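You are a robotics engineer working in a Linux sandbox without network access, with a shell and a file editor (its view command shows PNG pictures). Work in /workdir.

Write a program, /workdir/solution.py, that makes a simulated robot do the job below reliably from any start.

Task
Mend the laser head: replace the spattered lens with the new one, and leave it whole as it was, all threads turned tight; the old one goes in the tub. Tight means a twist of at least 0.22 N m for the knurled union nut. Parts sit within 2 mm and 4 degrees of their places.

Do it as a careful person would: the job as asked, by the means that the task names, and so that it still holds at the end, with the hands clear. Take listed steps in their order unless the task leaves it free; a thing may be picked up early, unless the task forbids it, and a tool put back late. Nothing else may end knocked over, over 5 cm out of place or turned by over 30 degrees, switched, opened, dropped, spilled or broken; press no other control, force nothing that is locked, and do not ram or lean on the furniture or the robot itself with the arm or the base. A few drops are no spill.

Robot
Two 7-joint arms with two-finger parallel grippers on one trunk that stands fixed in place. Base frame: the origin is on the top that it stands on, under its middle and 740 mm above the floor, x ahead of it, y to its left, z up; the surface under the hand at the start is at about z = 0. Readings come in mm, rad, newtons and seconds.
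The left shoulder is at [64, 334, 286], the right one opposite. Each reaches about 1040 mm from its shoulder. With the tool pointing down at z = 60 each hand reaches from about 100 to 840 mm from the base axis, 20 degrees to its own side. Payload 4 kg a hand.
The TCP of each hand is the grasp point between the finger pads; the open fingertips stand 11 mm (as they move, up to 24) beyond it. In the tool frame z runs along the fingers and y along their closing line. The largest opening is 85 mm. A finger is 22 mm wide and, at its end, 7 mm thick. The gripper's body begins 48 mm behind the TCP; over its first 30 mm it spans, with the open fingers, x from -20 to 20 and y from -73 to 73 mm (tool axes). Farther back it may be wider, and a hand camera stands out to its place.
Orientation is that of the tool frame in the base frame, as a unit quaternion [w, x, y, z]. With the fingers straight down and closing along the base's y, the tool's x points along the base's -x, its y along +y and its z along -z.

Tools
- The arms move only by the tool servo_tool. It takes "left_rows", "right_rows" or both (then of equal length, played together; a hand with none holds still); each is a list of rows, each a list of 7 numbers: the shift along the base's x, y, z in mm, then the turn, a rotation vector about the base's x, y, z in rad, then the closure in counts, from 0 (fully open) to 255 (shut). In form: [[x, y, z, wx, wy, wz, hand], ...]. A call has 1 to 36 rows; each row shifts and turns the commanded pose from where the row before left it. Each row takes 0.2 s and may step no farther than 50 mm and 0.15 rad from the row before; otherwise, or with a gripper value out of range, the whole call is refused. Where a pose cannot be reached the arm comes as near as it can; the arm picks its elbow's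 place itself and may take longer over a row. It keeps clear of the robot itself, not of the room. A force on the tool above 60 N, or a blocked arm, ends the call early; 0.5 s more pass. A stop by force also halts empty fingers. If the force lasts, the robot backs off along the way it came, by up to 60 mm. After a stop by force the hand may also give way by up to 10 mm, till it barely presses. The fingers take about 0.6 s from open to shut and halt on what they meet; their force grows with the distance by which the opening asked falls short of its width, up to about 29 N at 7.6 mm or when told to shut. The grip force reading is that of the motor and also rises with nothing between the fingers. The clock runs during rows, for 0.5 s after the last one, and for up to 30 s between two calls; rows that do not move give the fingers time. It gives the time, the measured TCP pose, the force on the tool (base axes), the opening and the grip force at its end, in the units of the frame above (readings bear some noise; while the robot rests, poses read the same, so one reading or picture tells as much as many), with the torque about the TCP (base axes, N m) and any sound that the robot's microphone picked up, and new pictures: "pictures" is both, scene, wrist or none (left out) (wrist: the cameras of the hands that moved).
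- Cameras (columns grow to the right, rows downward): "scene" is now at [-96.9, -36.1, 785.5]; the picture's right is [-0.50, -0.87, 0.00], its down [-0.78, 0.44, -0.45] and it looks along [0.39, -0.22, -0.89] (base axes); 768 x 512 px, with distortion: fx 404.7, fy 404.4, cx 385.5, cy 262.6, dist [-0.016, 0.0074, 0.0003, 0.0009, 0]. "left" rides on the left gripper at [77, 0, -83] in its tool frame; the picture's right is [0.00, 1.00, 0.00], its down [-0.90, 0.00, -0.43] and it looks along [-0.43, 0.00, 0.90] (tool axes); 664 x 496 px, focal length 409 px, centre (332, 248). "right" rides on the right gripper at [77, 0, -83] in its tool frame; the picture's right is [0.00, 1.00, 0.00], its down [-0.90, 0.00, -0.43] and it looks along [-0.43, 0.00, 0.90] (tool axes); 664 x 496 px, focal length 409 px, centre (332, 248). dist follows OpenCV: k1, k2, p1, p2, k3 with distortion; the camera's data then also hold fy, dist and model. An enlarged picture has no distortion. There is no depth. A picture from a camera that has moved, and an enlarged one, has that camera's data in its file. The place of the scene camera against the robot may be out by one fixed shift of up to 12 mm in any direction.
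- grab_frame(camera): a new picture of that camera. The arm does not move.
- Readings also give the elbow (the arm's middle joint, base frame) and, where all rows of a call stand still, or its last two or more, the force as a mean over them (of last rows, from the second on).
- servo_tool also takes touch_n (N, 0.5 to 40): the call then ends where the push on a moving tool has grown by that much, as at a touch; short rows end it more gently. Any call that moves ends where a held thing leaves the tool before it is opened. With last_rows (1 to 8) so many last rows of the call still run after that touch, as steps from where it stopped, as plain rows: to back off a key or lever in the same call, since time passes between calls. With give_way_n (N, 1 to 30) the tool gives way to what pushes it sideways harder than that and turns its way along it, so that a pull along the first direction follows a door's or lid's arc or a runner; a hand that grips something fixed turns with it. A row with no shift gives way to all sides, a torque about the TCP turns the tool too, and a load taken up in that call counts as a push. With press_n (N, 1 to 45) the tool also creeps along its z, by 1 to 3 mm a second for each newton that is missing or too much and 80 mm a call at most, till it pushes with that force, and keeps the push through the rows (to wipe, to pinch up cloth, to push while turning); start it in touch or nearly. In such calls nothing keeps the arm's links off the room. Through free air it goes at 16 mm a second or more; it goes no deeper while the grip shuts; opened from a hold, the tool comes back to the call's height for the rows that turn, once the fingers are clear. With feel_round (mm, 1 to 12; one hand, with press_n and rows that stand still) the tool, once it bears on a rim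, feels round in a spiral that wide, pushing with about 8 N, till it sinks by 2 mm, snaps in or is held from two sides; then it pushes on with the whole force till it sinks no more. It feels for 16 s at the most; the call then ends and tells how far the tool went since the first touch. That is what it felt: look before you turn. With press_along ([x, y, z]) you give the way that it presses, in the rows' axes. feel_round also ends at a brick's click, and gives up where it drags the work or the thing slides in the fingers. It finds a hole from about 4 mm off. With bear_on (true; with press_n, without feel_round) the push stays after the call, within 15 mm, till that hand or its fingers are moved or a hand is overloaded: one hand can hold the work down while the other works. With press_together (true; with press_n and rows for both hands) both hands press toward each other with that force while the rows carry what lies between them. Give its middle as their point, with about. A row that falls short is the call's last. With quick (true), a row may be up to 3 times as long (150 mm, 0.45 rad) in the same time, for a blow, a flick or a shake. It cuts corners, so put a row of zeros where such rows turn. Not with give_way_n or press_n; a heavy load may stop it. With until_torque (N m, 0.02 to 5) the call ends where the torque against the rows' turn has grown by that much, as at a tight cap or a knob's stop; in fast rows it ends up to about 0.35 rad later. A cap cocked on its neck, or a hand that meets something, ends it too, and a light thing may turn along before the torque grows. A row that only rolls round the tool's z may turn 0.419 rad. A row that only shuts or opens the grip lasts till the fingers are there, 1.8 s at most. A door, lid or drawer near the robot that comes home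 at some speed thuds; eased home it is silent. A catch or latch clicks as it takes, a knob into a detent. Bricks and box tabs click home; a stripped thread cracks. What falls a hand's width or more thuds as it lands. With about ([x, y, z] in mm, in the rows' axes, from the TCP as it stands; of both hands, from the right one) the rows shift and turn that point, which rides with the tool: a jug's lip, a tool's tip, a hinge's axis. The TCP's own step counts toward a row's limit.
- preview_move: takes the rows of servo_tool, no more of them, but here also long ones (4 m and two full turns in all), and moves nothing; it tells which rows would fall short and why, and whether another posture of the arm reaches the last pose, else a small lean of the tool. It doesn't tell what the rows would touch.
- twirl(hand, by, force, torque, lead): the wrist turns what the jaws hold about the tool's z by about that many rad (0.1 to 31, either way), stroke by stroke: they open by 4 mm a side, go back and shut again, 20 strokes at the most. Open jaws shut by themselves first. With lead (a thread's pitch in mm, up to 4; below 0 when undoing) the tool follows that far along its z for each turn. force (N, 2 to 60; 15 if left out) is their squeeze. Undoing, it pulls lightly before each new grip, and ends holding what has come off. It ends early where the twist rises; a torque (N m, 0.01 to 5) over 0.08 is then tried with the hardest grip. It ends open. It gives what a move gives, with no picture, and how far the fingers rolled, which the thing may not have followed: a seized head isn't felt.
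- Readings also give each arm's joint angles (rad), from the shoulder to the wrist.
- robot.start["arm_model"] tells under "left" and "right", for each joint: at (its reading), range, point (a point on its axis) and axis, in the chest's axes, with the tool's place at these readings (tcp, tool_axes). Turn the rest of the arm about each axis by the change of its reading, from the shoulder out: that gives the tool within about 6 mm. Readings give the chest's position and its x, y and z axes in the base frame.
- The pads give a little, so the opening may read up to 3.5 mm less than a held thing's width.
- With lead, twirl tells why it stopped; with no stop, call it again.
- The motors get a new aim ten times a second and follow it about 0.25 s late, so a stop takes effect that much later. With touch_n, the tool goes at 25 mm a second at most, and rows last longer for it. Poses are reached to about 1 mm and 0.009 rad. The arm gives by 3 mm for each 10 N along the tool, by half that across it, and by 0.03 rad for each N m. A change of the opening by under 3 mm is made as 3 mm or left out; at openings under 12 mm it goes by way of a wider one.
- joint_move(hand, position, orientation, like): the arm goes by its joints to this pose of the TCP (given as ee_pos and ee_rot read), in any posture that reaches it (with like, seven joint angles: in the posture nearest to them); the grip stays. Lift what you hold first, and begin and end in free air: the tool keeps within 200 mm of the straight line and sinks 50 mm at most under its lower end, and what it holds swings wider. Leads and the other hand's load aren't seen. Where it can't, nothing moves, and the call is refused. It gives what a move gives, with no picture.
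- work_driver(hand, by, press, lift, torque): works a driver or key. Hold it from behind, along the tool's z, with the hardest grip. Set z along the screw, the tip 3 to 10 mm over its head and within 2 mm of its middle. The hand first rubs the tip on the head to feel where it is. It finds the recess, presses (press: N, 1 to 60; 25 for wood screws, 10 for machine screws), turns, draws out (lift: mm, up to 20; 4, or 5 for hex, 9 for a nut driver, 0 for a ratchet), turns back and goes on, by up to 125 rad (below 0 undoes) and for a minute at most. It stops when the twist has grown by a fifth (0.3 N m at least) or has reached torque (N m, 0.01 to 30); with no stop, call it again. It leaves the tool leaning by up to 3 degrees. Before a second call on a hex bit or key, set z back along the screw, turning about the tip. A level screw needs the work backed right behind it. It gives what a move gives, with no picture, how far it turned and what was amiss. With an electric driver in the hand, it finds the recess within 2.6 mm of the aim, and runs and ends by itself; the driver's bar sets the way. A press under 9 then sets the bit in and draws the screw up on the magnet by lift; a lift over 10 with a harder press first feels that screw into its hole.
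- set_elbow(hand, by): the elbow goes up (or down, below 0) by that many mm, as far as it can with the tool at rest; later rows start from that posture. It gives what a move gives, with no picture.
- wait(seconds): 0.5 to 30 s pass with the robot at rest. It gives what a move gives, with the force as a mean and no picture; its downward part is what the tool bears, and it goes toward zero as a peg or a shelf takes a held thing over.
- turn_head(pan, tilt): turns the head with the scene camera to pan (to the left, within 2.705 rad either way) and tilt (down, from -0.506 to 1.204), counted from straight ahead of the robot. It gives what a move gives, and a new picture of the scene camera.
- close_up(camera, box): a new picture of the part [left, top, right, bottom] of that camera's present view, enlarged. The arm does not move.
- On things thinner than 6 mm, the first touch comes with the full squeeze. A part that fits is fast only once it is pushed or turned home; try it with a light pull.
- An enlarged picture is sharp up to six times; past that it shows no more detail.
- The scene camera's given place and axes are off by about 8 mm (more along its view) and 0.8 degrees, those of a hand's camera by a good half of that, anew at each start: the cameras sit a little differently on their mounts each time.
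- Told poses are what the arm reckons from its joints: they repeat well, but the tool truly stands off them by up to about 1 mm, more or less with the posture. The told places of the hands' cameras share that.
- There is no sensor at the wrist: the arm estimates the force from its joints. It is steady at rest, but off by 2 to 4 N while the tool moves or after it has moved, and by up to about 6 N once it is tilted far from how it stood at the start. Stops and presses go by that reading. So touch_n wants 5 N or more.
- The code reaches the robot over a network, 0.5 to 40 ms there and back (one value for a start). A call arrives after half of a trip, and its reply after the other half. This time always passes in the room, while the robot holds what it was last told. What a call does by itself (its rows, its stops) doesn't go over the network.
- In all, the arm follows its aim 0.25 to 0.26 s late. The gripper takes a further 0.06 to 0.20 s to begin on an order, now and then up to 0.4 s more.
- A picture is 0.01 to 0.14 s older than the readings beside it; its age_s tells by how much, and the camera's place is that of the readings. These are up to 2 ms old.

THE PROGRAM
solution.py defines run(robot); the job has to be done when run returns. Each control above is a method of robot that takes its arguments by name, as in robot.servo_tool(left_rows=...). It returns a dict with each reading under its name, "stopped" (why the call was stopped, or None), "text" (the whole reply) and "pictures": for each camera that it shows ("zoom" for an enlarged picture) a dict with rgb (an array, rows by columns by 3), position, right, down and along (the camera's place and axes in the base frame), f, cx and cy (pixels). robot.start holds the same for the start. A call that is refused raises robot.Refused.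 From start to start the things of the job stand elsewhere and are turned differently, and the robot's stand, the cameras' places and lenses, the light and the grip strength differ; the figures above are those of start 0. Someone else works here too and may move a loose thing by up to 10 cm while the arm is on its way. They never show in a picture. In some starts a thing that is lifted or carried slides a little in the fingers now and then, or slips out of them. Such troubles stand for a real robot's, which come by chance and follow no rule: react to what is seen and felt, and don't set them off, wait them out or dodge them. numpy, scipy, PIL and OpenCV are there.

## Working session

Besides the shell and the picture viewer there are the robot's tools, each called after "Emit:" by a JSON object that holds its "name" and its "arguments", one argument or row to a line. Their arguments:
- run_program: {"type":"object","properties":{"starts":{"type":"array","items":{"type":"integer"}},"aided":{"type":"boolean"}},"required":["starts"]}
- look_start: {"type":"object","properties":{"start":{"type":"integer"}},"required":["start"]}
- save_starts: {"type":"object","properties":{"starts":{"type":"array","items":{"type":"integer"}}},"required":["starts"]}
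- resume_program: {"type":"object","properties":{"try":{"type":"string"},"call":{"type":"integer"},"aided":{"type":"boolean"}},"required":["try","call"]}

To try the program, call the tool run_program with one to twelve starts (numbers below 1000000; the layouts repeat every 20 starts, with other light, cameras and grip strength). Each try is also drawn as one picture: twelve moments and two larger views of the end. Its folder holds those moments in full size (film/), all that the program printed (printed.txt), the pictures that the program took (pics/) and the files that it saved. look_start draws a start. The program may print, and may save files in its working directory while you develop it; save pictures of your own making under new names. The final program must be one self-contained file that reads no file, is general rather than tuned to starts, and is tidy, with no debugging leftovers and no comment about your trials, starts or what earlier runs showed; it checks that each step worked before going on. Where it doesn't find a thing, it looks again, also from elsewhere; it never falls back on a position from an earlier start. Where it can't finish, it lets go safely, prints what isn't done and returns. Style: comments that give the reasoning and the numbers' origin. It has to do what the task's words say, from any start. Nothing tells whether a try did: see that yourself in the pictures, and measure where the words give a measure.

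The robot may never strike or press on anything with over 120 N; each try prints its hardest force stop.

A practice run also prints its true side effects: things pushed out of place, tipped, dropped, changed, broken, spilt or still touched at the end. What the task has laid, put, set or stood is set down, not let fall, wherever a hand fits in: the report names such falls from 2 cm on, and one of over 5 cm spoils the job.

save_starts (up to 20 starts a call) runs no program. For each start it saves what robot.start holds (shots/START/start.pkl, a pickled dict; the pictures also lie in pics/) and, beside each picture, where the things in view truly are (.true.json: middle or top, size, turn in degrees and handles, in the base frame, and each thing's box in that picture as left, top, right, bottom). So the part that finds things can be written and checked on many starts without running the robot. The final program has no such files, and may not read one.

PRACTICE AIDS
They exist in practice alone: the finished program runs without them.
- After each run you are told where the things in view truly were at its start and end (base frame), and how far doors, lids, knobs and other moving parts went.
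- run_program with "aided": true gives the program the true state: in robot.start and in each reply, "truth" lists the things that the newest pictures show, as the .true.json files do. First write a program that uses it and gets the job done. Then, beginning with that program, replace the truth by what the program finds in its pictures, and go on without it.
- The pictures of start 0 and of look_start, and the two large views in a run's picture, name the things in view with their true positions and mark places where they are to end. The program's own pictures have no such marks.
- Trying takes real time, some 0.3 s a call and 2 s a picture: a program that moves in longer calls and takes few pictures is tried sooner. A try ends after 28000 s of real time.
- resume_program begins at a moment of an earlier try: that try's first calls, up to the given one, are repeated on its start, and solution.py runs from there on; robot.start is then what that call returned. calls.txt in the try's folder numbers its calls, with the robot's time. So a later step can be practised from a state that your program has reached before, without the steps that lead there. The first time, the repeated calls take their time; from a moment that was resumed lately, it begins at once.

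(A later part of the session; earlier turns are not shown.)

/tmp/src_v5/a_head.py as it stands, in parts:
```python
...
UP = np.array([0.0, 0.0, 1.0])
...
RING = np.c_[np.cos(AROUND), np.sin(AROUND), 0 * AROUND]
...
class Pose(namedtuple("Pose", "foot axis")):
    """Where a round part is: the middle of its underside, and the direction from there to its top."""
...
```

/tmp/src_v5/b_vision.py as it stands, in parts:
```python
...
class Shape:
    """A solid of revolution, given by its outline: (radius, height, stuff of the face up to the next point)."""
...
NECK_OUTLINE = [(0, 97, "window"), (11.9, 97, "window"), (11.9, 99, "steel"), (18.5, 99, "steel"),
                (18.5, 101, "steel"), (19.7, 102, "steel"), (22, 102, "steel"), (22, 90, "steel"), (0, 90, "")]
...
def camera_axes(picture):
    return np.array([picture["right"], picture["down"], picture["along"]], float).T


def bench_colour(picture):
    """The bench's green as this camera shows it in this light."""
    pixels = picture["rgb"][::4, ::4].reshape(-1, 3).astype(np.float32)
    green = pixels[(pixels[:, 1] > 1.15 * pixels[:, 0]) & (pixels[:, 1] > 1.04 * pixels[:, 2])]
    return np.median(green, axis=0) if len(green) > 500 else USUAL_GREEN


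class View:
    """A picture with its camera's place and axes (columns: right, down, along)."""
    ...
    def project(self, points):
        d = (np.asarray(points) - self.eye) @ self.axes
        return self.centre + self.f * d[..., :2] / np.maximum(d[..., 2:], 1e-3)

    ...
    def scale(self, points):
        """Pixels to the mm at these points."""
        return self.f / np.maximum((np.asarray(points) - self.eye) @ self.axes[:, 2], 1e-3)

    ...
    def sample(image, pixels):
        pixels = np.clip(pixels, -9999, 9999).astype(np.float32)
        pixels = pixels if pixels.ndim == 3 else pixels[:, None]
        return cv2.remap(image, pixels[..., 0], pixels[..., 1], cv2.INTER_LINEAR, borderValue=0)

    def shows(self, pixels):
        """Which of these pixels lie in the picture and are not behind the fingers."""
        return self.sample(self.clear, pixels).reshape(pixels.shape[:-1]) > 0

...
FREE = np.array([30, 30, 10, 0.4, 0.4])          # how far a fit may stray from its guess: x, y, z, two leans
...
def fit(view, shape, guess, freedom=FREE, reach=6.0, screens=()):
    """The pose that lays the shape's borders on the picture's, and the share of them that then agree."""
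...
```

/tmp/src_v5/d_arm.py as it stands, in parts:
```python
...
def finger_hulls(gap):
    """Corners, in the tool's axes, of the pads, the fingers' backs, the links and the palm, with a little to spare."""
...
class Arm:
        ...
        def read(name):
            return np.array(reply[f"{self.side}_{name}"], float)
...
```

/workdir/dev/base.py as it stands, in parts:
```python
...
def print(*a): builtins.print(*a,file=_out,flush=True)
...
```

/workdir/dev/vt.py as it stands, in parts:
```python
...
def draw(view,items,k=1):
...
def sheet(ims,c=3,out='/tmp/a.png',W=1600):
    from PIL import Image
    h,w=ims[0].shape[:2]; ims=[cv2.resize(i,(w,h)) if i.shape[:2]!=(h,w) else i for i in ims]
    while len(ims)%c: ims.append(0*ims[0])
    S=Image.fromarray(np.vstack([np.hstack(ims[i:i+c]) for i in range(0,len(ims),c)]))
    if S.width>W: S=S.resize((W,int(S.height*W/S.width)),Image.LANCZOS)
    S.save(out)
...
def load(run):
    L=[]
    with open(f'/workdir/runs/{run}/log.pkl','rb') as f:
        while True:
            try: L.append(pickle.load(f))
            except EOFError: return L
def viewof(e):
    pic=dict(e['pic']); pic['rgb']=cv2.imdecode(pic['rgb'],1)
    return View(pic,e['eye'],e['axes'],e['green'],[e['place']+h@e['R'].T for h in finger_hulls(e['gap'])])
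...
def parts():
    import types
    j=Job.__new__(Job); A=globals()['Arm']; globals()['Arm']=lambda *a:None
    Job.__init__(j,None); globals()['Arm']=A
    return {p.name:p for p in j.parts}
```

View /tmp/a.png

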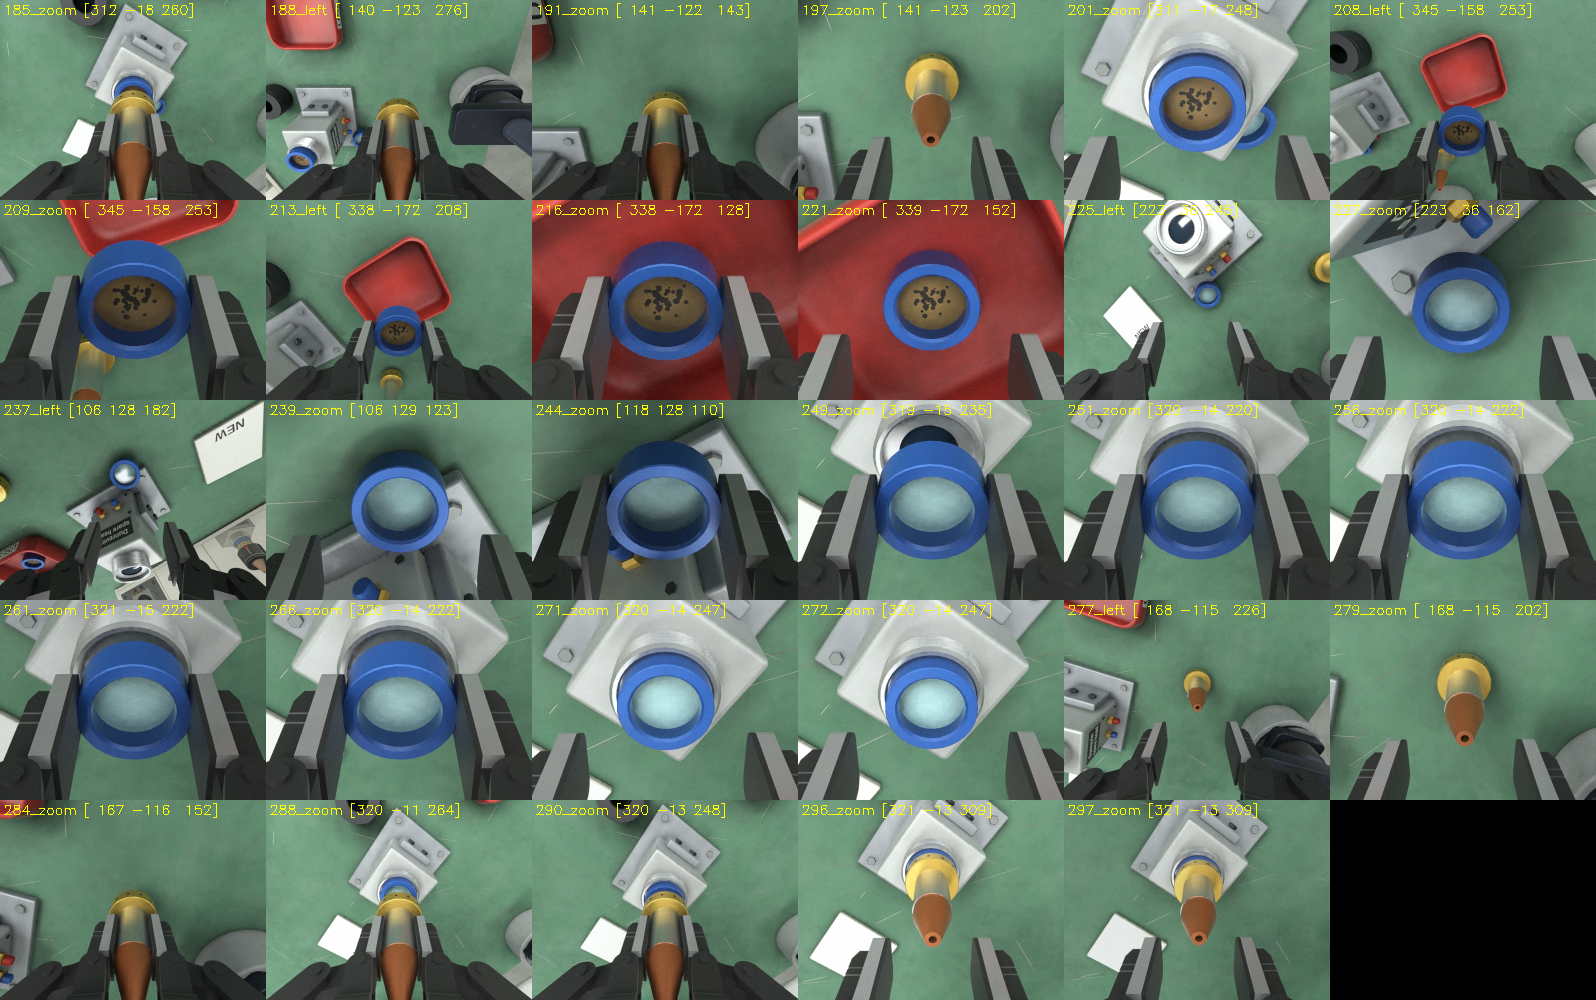

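```bash
cd /workdir; grep -h "on head" runs/0{18,19,21,23,24,33}*/out.txt | sed -E 's/.*on head (.*) (-?[0-9.]+) \[.*/\1 \2/' | python3 -c "
import sys,collections
D=collections.defaultdict(list)
for l in sys.stdin:
    *n,v=l.split(); D[' '.join(n)].append(float(v))
for k,v in D.items(): print(k,len(v),sorted(v))
"; cat > /tmp/m.py <<'EOF'
exec(open('/workdir/dev/vt.py').read())
L=load('033_start1001'); ims=[]
es=[e for e in L if e['tag']=='calibrate'][:4]; head=np.array([275,50,0.])
for e in es:
    v=viewof(e); g=np.stack(np.meshgrid(np.arange(-80,80,.25),np.arange(-80,80,.25),indexing='ij'),-1)
    im=np.clip(v.sample(v.rgb,v.project(np.dstack([g+head[:2],np.full(g.shape[:2],12.)]))),0,255).astype(np.uint8).copy()
    for k in range(0,640,40): im[k,::4]=(255,255,0); im[::4,k]=(255,255,0)
    ims.append(im)
sheet(ims,c=2,W=1280)
EOF
python3 /tmp/m.py
```

```text
new lens 32 [0.06, 0.14, 0.14, 0.15, 0.19, 0.19, 0.25, 0.26, 0.3, 0.33, 0.37, 0.37, 0.38, 0.39, 0.39, 0.41, 0.49, 0.49, 0.49, 0.52, 0.52, 0.53, 0.55, 0.55, 0.65, 0.66, 0.69, 0.73, 0.75, 0.83, 1.66, 1.69]
nozzle 30 [0.06, 0.08, 0.13, 0.21, 0.21, 0.22, 0.23, 0.28, 0.3, 0.34, 0.34, 0.35, 0.35, 0.36, 0.43, 0.43, 0.44, 0.45, 0.45, 0.53, 0.54, 0.57, 0.59, 0.62, 0.62, 0.63, 0.72, 0.74, 0.78, 0.84]
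union nut 30 [-0.17, -0.13, 0.0, 0.07, 0.1, 0.14, 0.16, 0.2, 0.2, 0.21, 0.21, 0.23, 0.27, 0.28, 0.29, 0.29, 0.3, 0.3, 0.3, 0.4, 0.45, 0.46, 0.53, 0.53, 0.55, 0.57, 0.57, 0.58, 0.65, 1.54]
```

View /tmp/a.png

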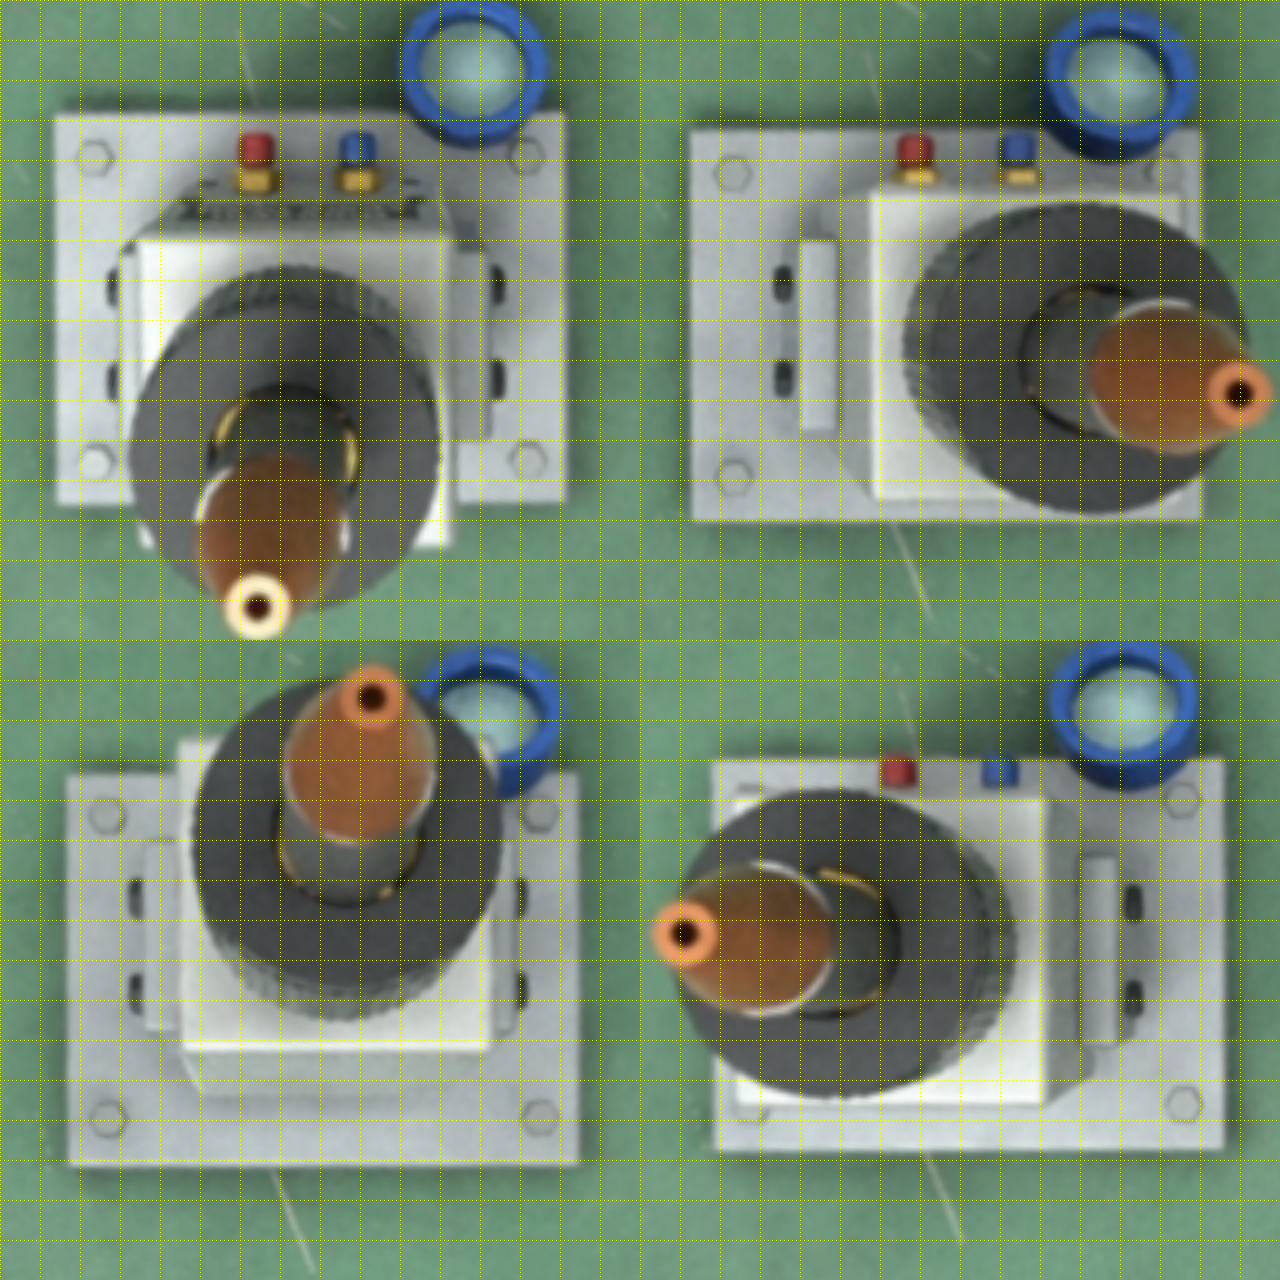

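```bash
cd /workdir; cat > solution.py <<'EOF'
import numpy as np
def run(robot):
    print(robot.start['text'][:1500])
    r=robot.grab_frame(camera='left'); print([t for t in r['truth'] if 'lens' in t['name']])
EOF
```

```text
(no output)
```

Emit:
{"name": "resume_program", "arguments": {
  "try": "032_start1001",
  "call": 196,
  "aided": true
}}

```text
start 1001: the program ran to its end; ended at 348 s after 1 calls; force stops 1, the hardest at 60 N; side effects: cover glass is still touched; picture: runs/034_start1001/film.png
truly, at the start (base frame, mm): new lens middle [216.0, 90.0, 13.0], turned -174.0 degrees; welding nozzle middle [275.0, 50.0, 150.0], turned -90.0 degrees; knurled union nut middle [275.0, 50.0, 114.0], turned -90.0 degrees; used tub top [275.0, -135.0, 4.0], turned -90.0 degrees; tub middle [275.0, -135.0, 16.0], turned -90.0 degrees; laser head leaflet middle [574.0, 91.0, 133.0], turned -76.0 degrees; optics pad middle [270.0, 220.0, 3.0], turned -90.0 degrees
truly, at the end (base frame, mm): new lens middle [216.0, 91.0, 13.0], turned -174.0 degrees; welding nozzle middle [143.0, -44.0, 42.0], turned -120.0 degrees; knurled union nut middle [365.0, 7.0, 18.0], turned 144.0 degrees; spattered lens middle [275.0, -135.0, 12.0], turned -60.0 degrees; used tub top [275.0, -135.0, 4.0], turned -90.0 degrees; optics pad middle [270.0, 220.0, 3.0], turned -90.0 degrees; tub middle [275.0, -135.0, 16.0], turned -90.0 degrees; laser head leaflet middle [574.0, 91.0, 133.0], turned -76.0 degrees
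time_s: 347.6
left_ee_pos: [208.8, 91.0, 32.1]
left_ee_rot: [-0.066, 0.914, -0.369, 0.154]
left_ft_force: [-0.9, -2.1, -0.2]
left_mean force: [-0.6, -0.67, 2.63]
left_ft_torque: [0.23, -0.22, 0.04]
left_finger_gap: 35.5
left_finger_force: 36.8
left_joint angles: [1.813, 0.637, 0.6, 2.529, 0.768, -0.019, -1.325]
left_elbow: [5.2, 83.1, 621.8]
right_ee_pos: [279.5, -659.4, 429.9]
right_ee_rot: [-0.001, 0.881, -0.473, 0.002]
right_ft_force: [1.6, 1.2, 0.6]
right_mean force: [1.45, 1.17, 0.71]
right_ft_torque: [-0.29, 0.29, 0.04]
right_finger_gap: 85.1
right_finger_force: 0.0
right_joint angles: [-0.476, 0.22, 0.695, 1.257, -0.145, 1.714, 0.152]
right_elbow: [142.0, -380.1, 696.0]
left joints allow a turn about the tool's z of: [6.283, -3.84]
chest position: [-0.2, 0.1, 285.9]
chest axes: [[1.0, 0.0, 0.0], [0.0, 1.0, 0.0], [0.0, 0.0, 1.0]]
head pan, tilt: [0.026, 1.084]
stops so far: 1, the hardest at 60 N
stopped in row 1 (left hand): the force on the tool passed its limit at 60 N (the readings are from after the stop); the commanded pose is now the measured one
[{'name': 'new lens', 'centre': [216.0, 91.0, 13.0], 'size': [36.0, 36.0, 15.0], 'yaw': -174.0, 'tilt': 20, 'foot_top_z': [-1.0, 26.0]}]
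```

```bash
cd /workdir; cat > /tmp/m.py <<'EOF'
exec(open('/workdir/dev/vt.py').read())
R=Rotation.from_quat([0.914,-0.369,0.154,-0.066]).as_matrix(); p=np.array([208.8,91,32.1])-[275,50,0]
print(R)
for gap in (47.4,35.5):
    for h in finger_hulls(gap)[:2]:
        w=p+h@R.T; print(gap,w[w[:,2].argsort()][:4].round(1).tolist())
# plate height from calibrated views
L=load('033_start1001')
es=[e for e in L if e['tag'] in('look_about','close_view','locate_tub','search')]
ims=[]
for e in es:
    v=viewof(e); head=np.array([275,50,0.]); c=head+np.array([[-50,65,11],[-50,-65,11],[50,65,11],[50,-65,11]])
    for k in c[v.shows(v.project(c))]:
        if v.scale(k)>2.5 and len(ims)<12:
            u=v.project(k); s=v.scale(k)*26; M=np.array([[200/s,0,200-u[0]*200/s],[0,200/s,200-u[1]*200/s]])
            im=cv2.warpAffine(np.clip(v.rgb,0,255).astype(np.uint8),M,(400,400),flags=cv2.INTER_CUBIC); sg=np.sign(k-head)
            pts=np.vstack([k-np.outer(np.arange(0,30,2),[sg[0],0,0]),k-np.outer(np.arange(0,30,2),[0,sg[1],0]),k-np.outer(np.arange(0,12,2),UP),head+sg*[38,54,15]+6*RING])
            for q in v.project(pts)@M[:,:2].T+M[:,2]: cv2.circle(im,tuple(q.round().astype(int)),1,(255,255,0),-1)
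            ims.append(im)
sheet(ims,c=4)
EOF
python3 /tmp/m.py
```

```text
[[ 0.68 -0.65  0.33]
 [-0.7  -0.72  0.01]
 [ 0.23 -0.23 -0.94]]
47.4 [[-51.4, 66.2, 14.7], [-46.2, 71.9, 16.5], [-35.8, 50.2, 20.0], [-30.5, 55.9, 21.9]]
47.4 [[-87.7, 26.4, 1.7], [-82.4, 32.1, 3.5], [-72.0, 10.4, 7.0], [-66.8, 16.1, 8.9]]
35.5 [[-54.8, 61.9, 11.7], [-49.5, 67.7, 13.6], [-39.1, 45.9, 17.1], [-33.9, 51.7, 19.0]]
35.5 [[-83.2, 30.6, 1.5], [-78.0, 36.4, 3.4], [-67.6, 14.7, 6.9], [-62.3, 20.4, 8.8]]
```

View /tmp/a.png

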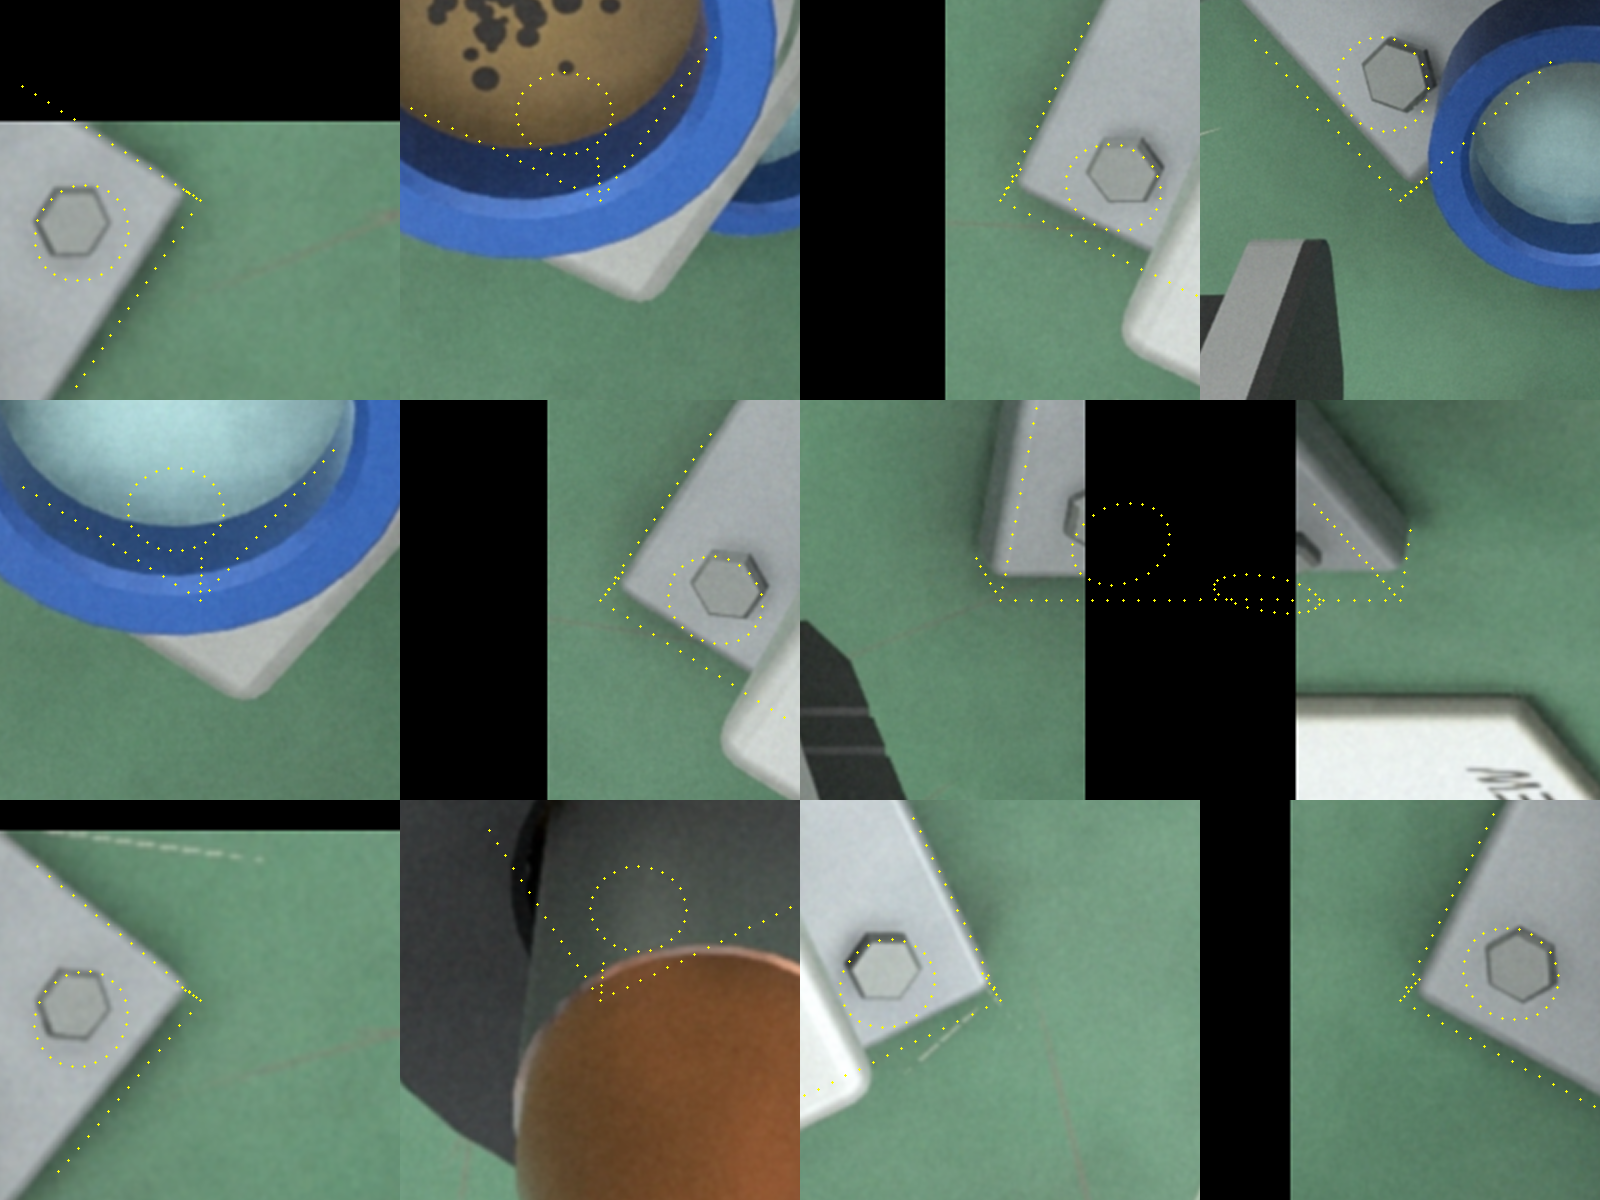

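```bash
cd /workdir; cat > /tmp/m.py <<'EOF'
exec(open('/workdir/dev/vt.py').read())
import json
P=parts(); p=P['new lens']; ims=[]
neck=Shape(NECK_OUTLINE)
for k,z in ((249,124),(251,109),(256,110),(261,110),(266,110),(271,99)):
    pic=json.load(open(f'runs/032_start1001/pics/{k}_zoom.json')); pic['rgb']=cv2.imread(f'runs/032_start1001/pics/{k}_zoom.png')[...,::-1].copy()
    g=bench_colour(dict(rgb=cv2.imread('runs/032_start1001/pics/277_left.png')[...,::-1]))
    v=View(pic,np.array(pic['position']),camera_axes(pic),g)
    pose,agree=fit(v,p.shape,Pose(np.array([275,50,z]),UP),FREE,12.0); pose,agree=fit(v,p.shape,pose,FREE,4.0)
    print(k,v.eye,np.round(pic['right'],3),np.round(pic['along'],3),pose.foot,np.degrees(pose.axis[:2]),agree)
    ims.append(draw(v,[(p.shape,pose)]))
sheet(ims,c=3)
EOF
python3 /tmp/m.py; grep -E "calib|head \[" runs/033_start1001/out.txt | grep -v pic
```

```text
249 [319.3 -14.8 235.2] [-0.8  -0.59 -0.  ] [-0.26  0.35 -0.9 ] [275.27  46.66 126.53] [ 0.01 -0.55] 0.8979591836734694
251 [320.1 -14.3 219.9] [-0.8  -0.59 -0.  ] [-0.26  0.35 -0.9 ] [276.05  47.15 111.46] [-0.1  -0.53] 0.9225806451612903
256 [320.2 -14.3 221.6] [-0.8  -0.59 -0.  ] [-0.26  0.35 -0.9 ] [276.16  47.04 113.07] [-0.05 -0.48] 0.9591836734693877
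261 [320.8 -14.9 221.5] [-0.81 -0.59  0.  ] [-0.26  0.35 -0.9 ] [275.95  46.49 113.25] [ 0.49 -0.44] 0.9727891156462585
266 [319.5 -14.5 222. ] [-0.8  -0.59 -0.  ] [-0.26  0.35 -0.9 ] [275.52  46.82 113.36] [-0.07 -0.47] 0.9659863945578231
271 [319.5 -14.3 246.8] [-0.81 -0.59 -0.  ] [-0.25  0.35 -0.9 ] [275.63  47.83 101.12] [ 0.18 -0.4 ] 0.8449612403100775
  45.9 #30 calib left [-4.12  0.62  1.89] [6.75 3.16 1.14] [274.93  49.36   0.  ] 0.21 0.83
  87.0 #57 calib right [-3.42 -2.38  9.37] [-0.51 -7.13 -2.32] [274.6   50.17   0.  ] 0.33 0.82
 376.6 #232 head [274.8   49.46  -0.  ] 0.77
 461.8 #302 head [275.05  48.81  -0.  ] 0.81
```

View /tmp/a.png

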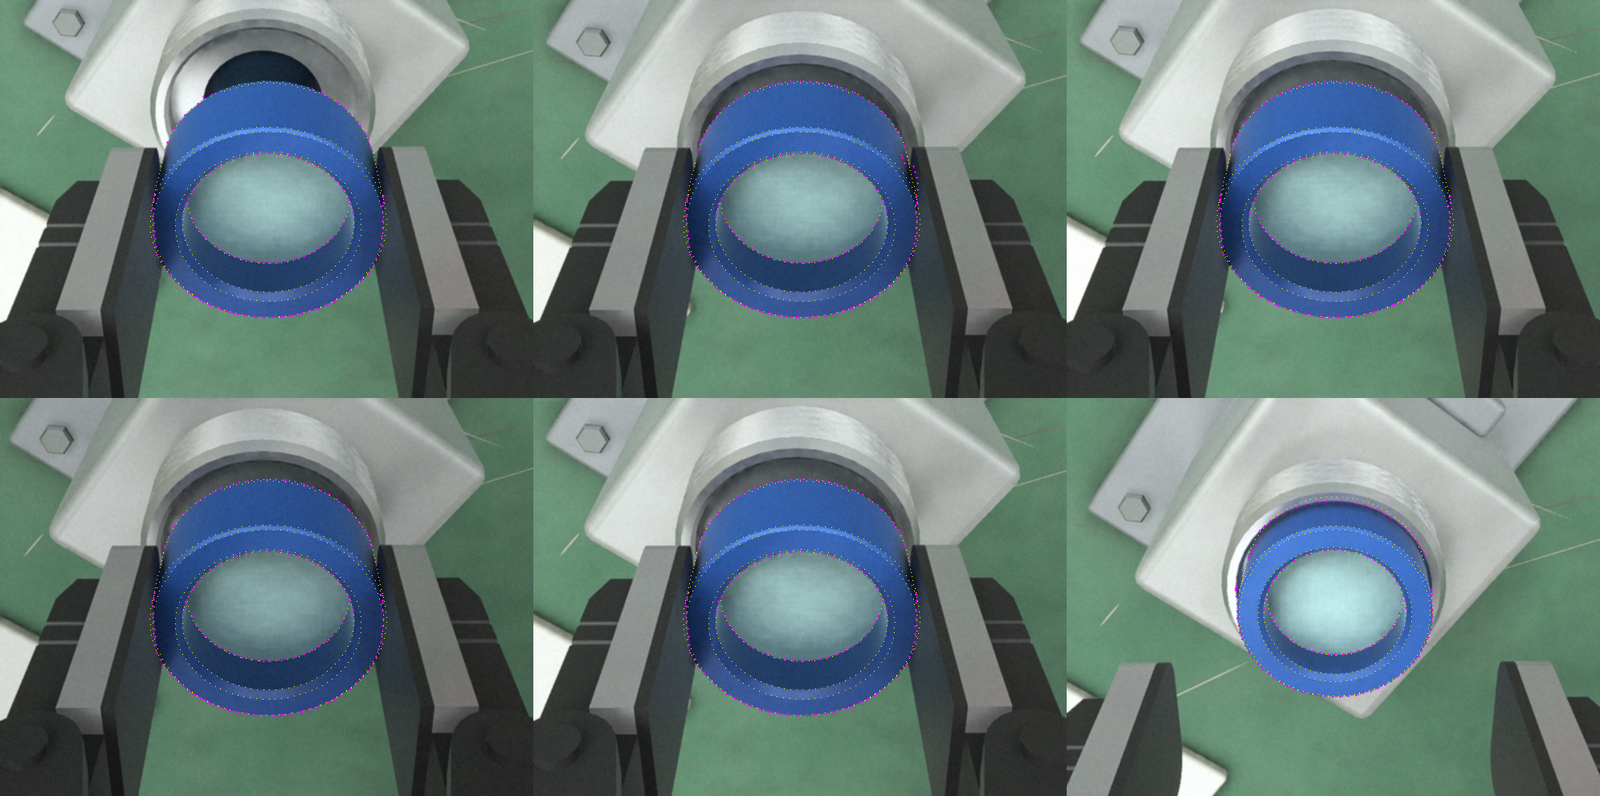

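```bash
cd /workdir && cp /tmp/final_v5.py solution.py && ls -la src dev && wc -l src/* && cat dev/build.sh dev/ed.py
```

```text
dev:
total 156
drwxr-xr-x 2 agent agent 4096 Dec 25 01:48 .
drwxr-xr-x 8 agent agent 4096 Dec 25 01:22 ..
-rw-r--r-- 1 agent agent 5238 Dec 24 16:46 base.py
-rwxr-xr-x 1 agent agent  224 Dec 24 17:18 build.sh
-rw-r--r-- 1 agent agent 5306 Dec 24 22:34 dbg.py
-rw-r--r-- 1 agent agent  936 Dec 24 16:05 e1.py
-rw-r--r-- 1 agent agent  729 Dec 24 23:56 e10.py
-rw-r--r-- 1 agent agent  584 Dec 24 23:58 e11.py
-rw-r--r-- 1 agent agent 1693 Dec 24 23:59 e12.py
-rw-r--r-- 1 agent agent 1568 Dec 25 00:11 e13.py
-rw-r--r-- 1 agent agent  961 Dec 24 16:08 e2.py
-rw-r--r-- 1 agent agent  591 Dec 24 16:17 e3.py
-rw-r--r-- 1 agent agent 1718 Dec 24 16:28 e4.py
-rw-r--r-- 1 agent agent  935 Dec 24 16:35 e5.py
-rw-r--r-- 1 agent agent 3313 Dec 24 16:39 e6.py
-rw-r--r-- 1 agent agent 2251 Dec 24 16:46 e7.py
-rw-r--r-- 1 agent agent 1269 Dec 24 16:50 e8.py
-rw-r--r-- 1 agent agent  964 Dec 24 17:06 e9.py
-rw-r--r-- 1 agent agent  169 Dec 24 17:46 ed.py
-rw-r--r-- 1 agent agent 2115 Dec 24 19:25 ev.py
-rw-r--r-- 1 agent agent  806 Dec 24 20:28 ev2.py
-rwxr-xr-x 1 agent agent  112 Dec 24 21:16 hook.sh
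-rwxr-xr-x 1 agent agent  228 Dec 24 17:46 lg.sh
-rw-r--r-- 1 agent agent  429 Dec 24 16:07 m.py
-rw-r--r-- 1 agent agent  777 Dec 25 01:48 pp.py
-rw-r--r-- 1 agent agent  424 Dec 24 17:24 sh.py
-rw-r--r-- 1 agent agent  682 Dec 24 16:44 show.py
-rw-r--r-- 1 agent agent 2254 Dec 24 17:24 vt.py
-rw-r--r-- 1 agent agent  754 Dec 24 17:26 x1.py
-rw-r--r-- 1 agent agent  962 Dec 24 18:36 x2.py
-rw-r--r-- 1 agent agent  843 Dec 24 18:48 x3.py
-rw-r--r-- 1 agent agent 1488 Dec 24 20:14 x4.py
-rw-r--r-- 1 agent agent  968 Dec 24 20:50 x5.py
-rw-r--r-- 1 agent agent 1428 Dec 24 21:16 x6.py
-rw-r--r-- 1 agent agent 2034 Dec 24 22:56 x7.py
-rw-r--r-- 1 agent agent 1878 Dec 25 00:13 x8.py
-rw-r--r-- 1 agent agent 1593 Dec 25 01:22 x9.py

src:
total 104
drwxr-xr-x 2 agent agent  4096 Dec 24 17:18 .
drwxr-xr-x 8 agent agent  4096 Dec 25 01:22 ..
-rw-r--r-- 1 agent agent  2738 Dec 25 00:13 a_head.py
-rw-r--r-- 1 agent agent 14662 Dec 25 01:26 b_vision.py
-rw-r--r-- 1 agent agent  9606 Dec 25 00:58 c_find.py
-rw-r--r-- 1 agent agent 10557 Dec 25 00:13 d_arm.py
-rw-r--r-- 1 agent agent  5560 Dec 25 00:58 e_room.py
-rw-r--r-- 1 agent agent 42824 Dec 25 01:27 f_job.py
  101 src/a_head.py
  262 src/b_vision.py
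  173 src/c_find.py
  210 src/d_arm.py
  113 src/e_room.py
  844 src/f_job.py
 1703 total
#!/bin/bash
cd /workdir
if [ "$1" = final ]; then cat src/[a-z]_*.py | grep -v '#D$' > solution.py; else cat src/[a-z]_*.py dev/dbg.py > solution.py; fi
python3 -c "import ast;ast.parse(open('/workdir/solution.py').read())"
def sub(path, old, new):
    path='/workdir/src/'+path
    s=open(path).read(); assert s.count(old)==1,(path,old,s.count(old)); open(path,'w').write(s.replace(old,new))
```

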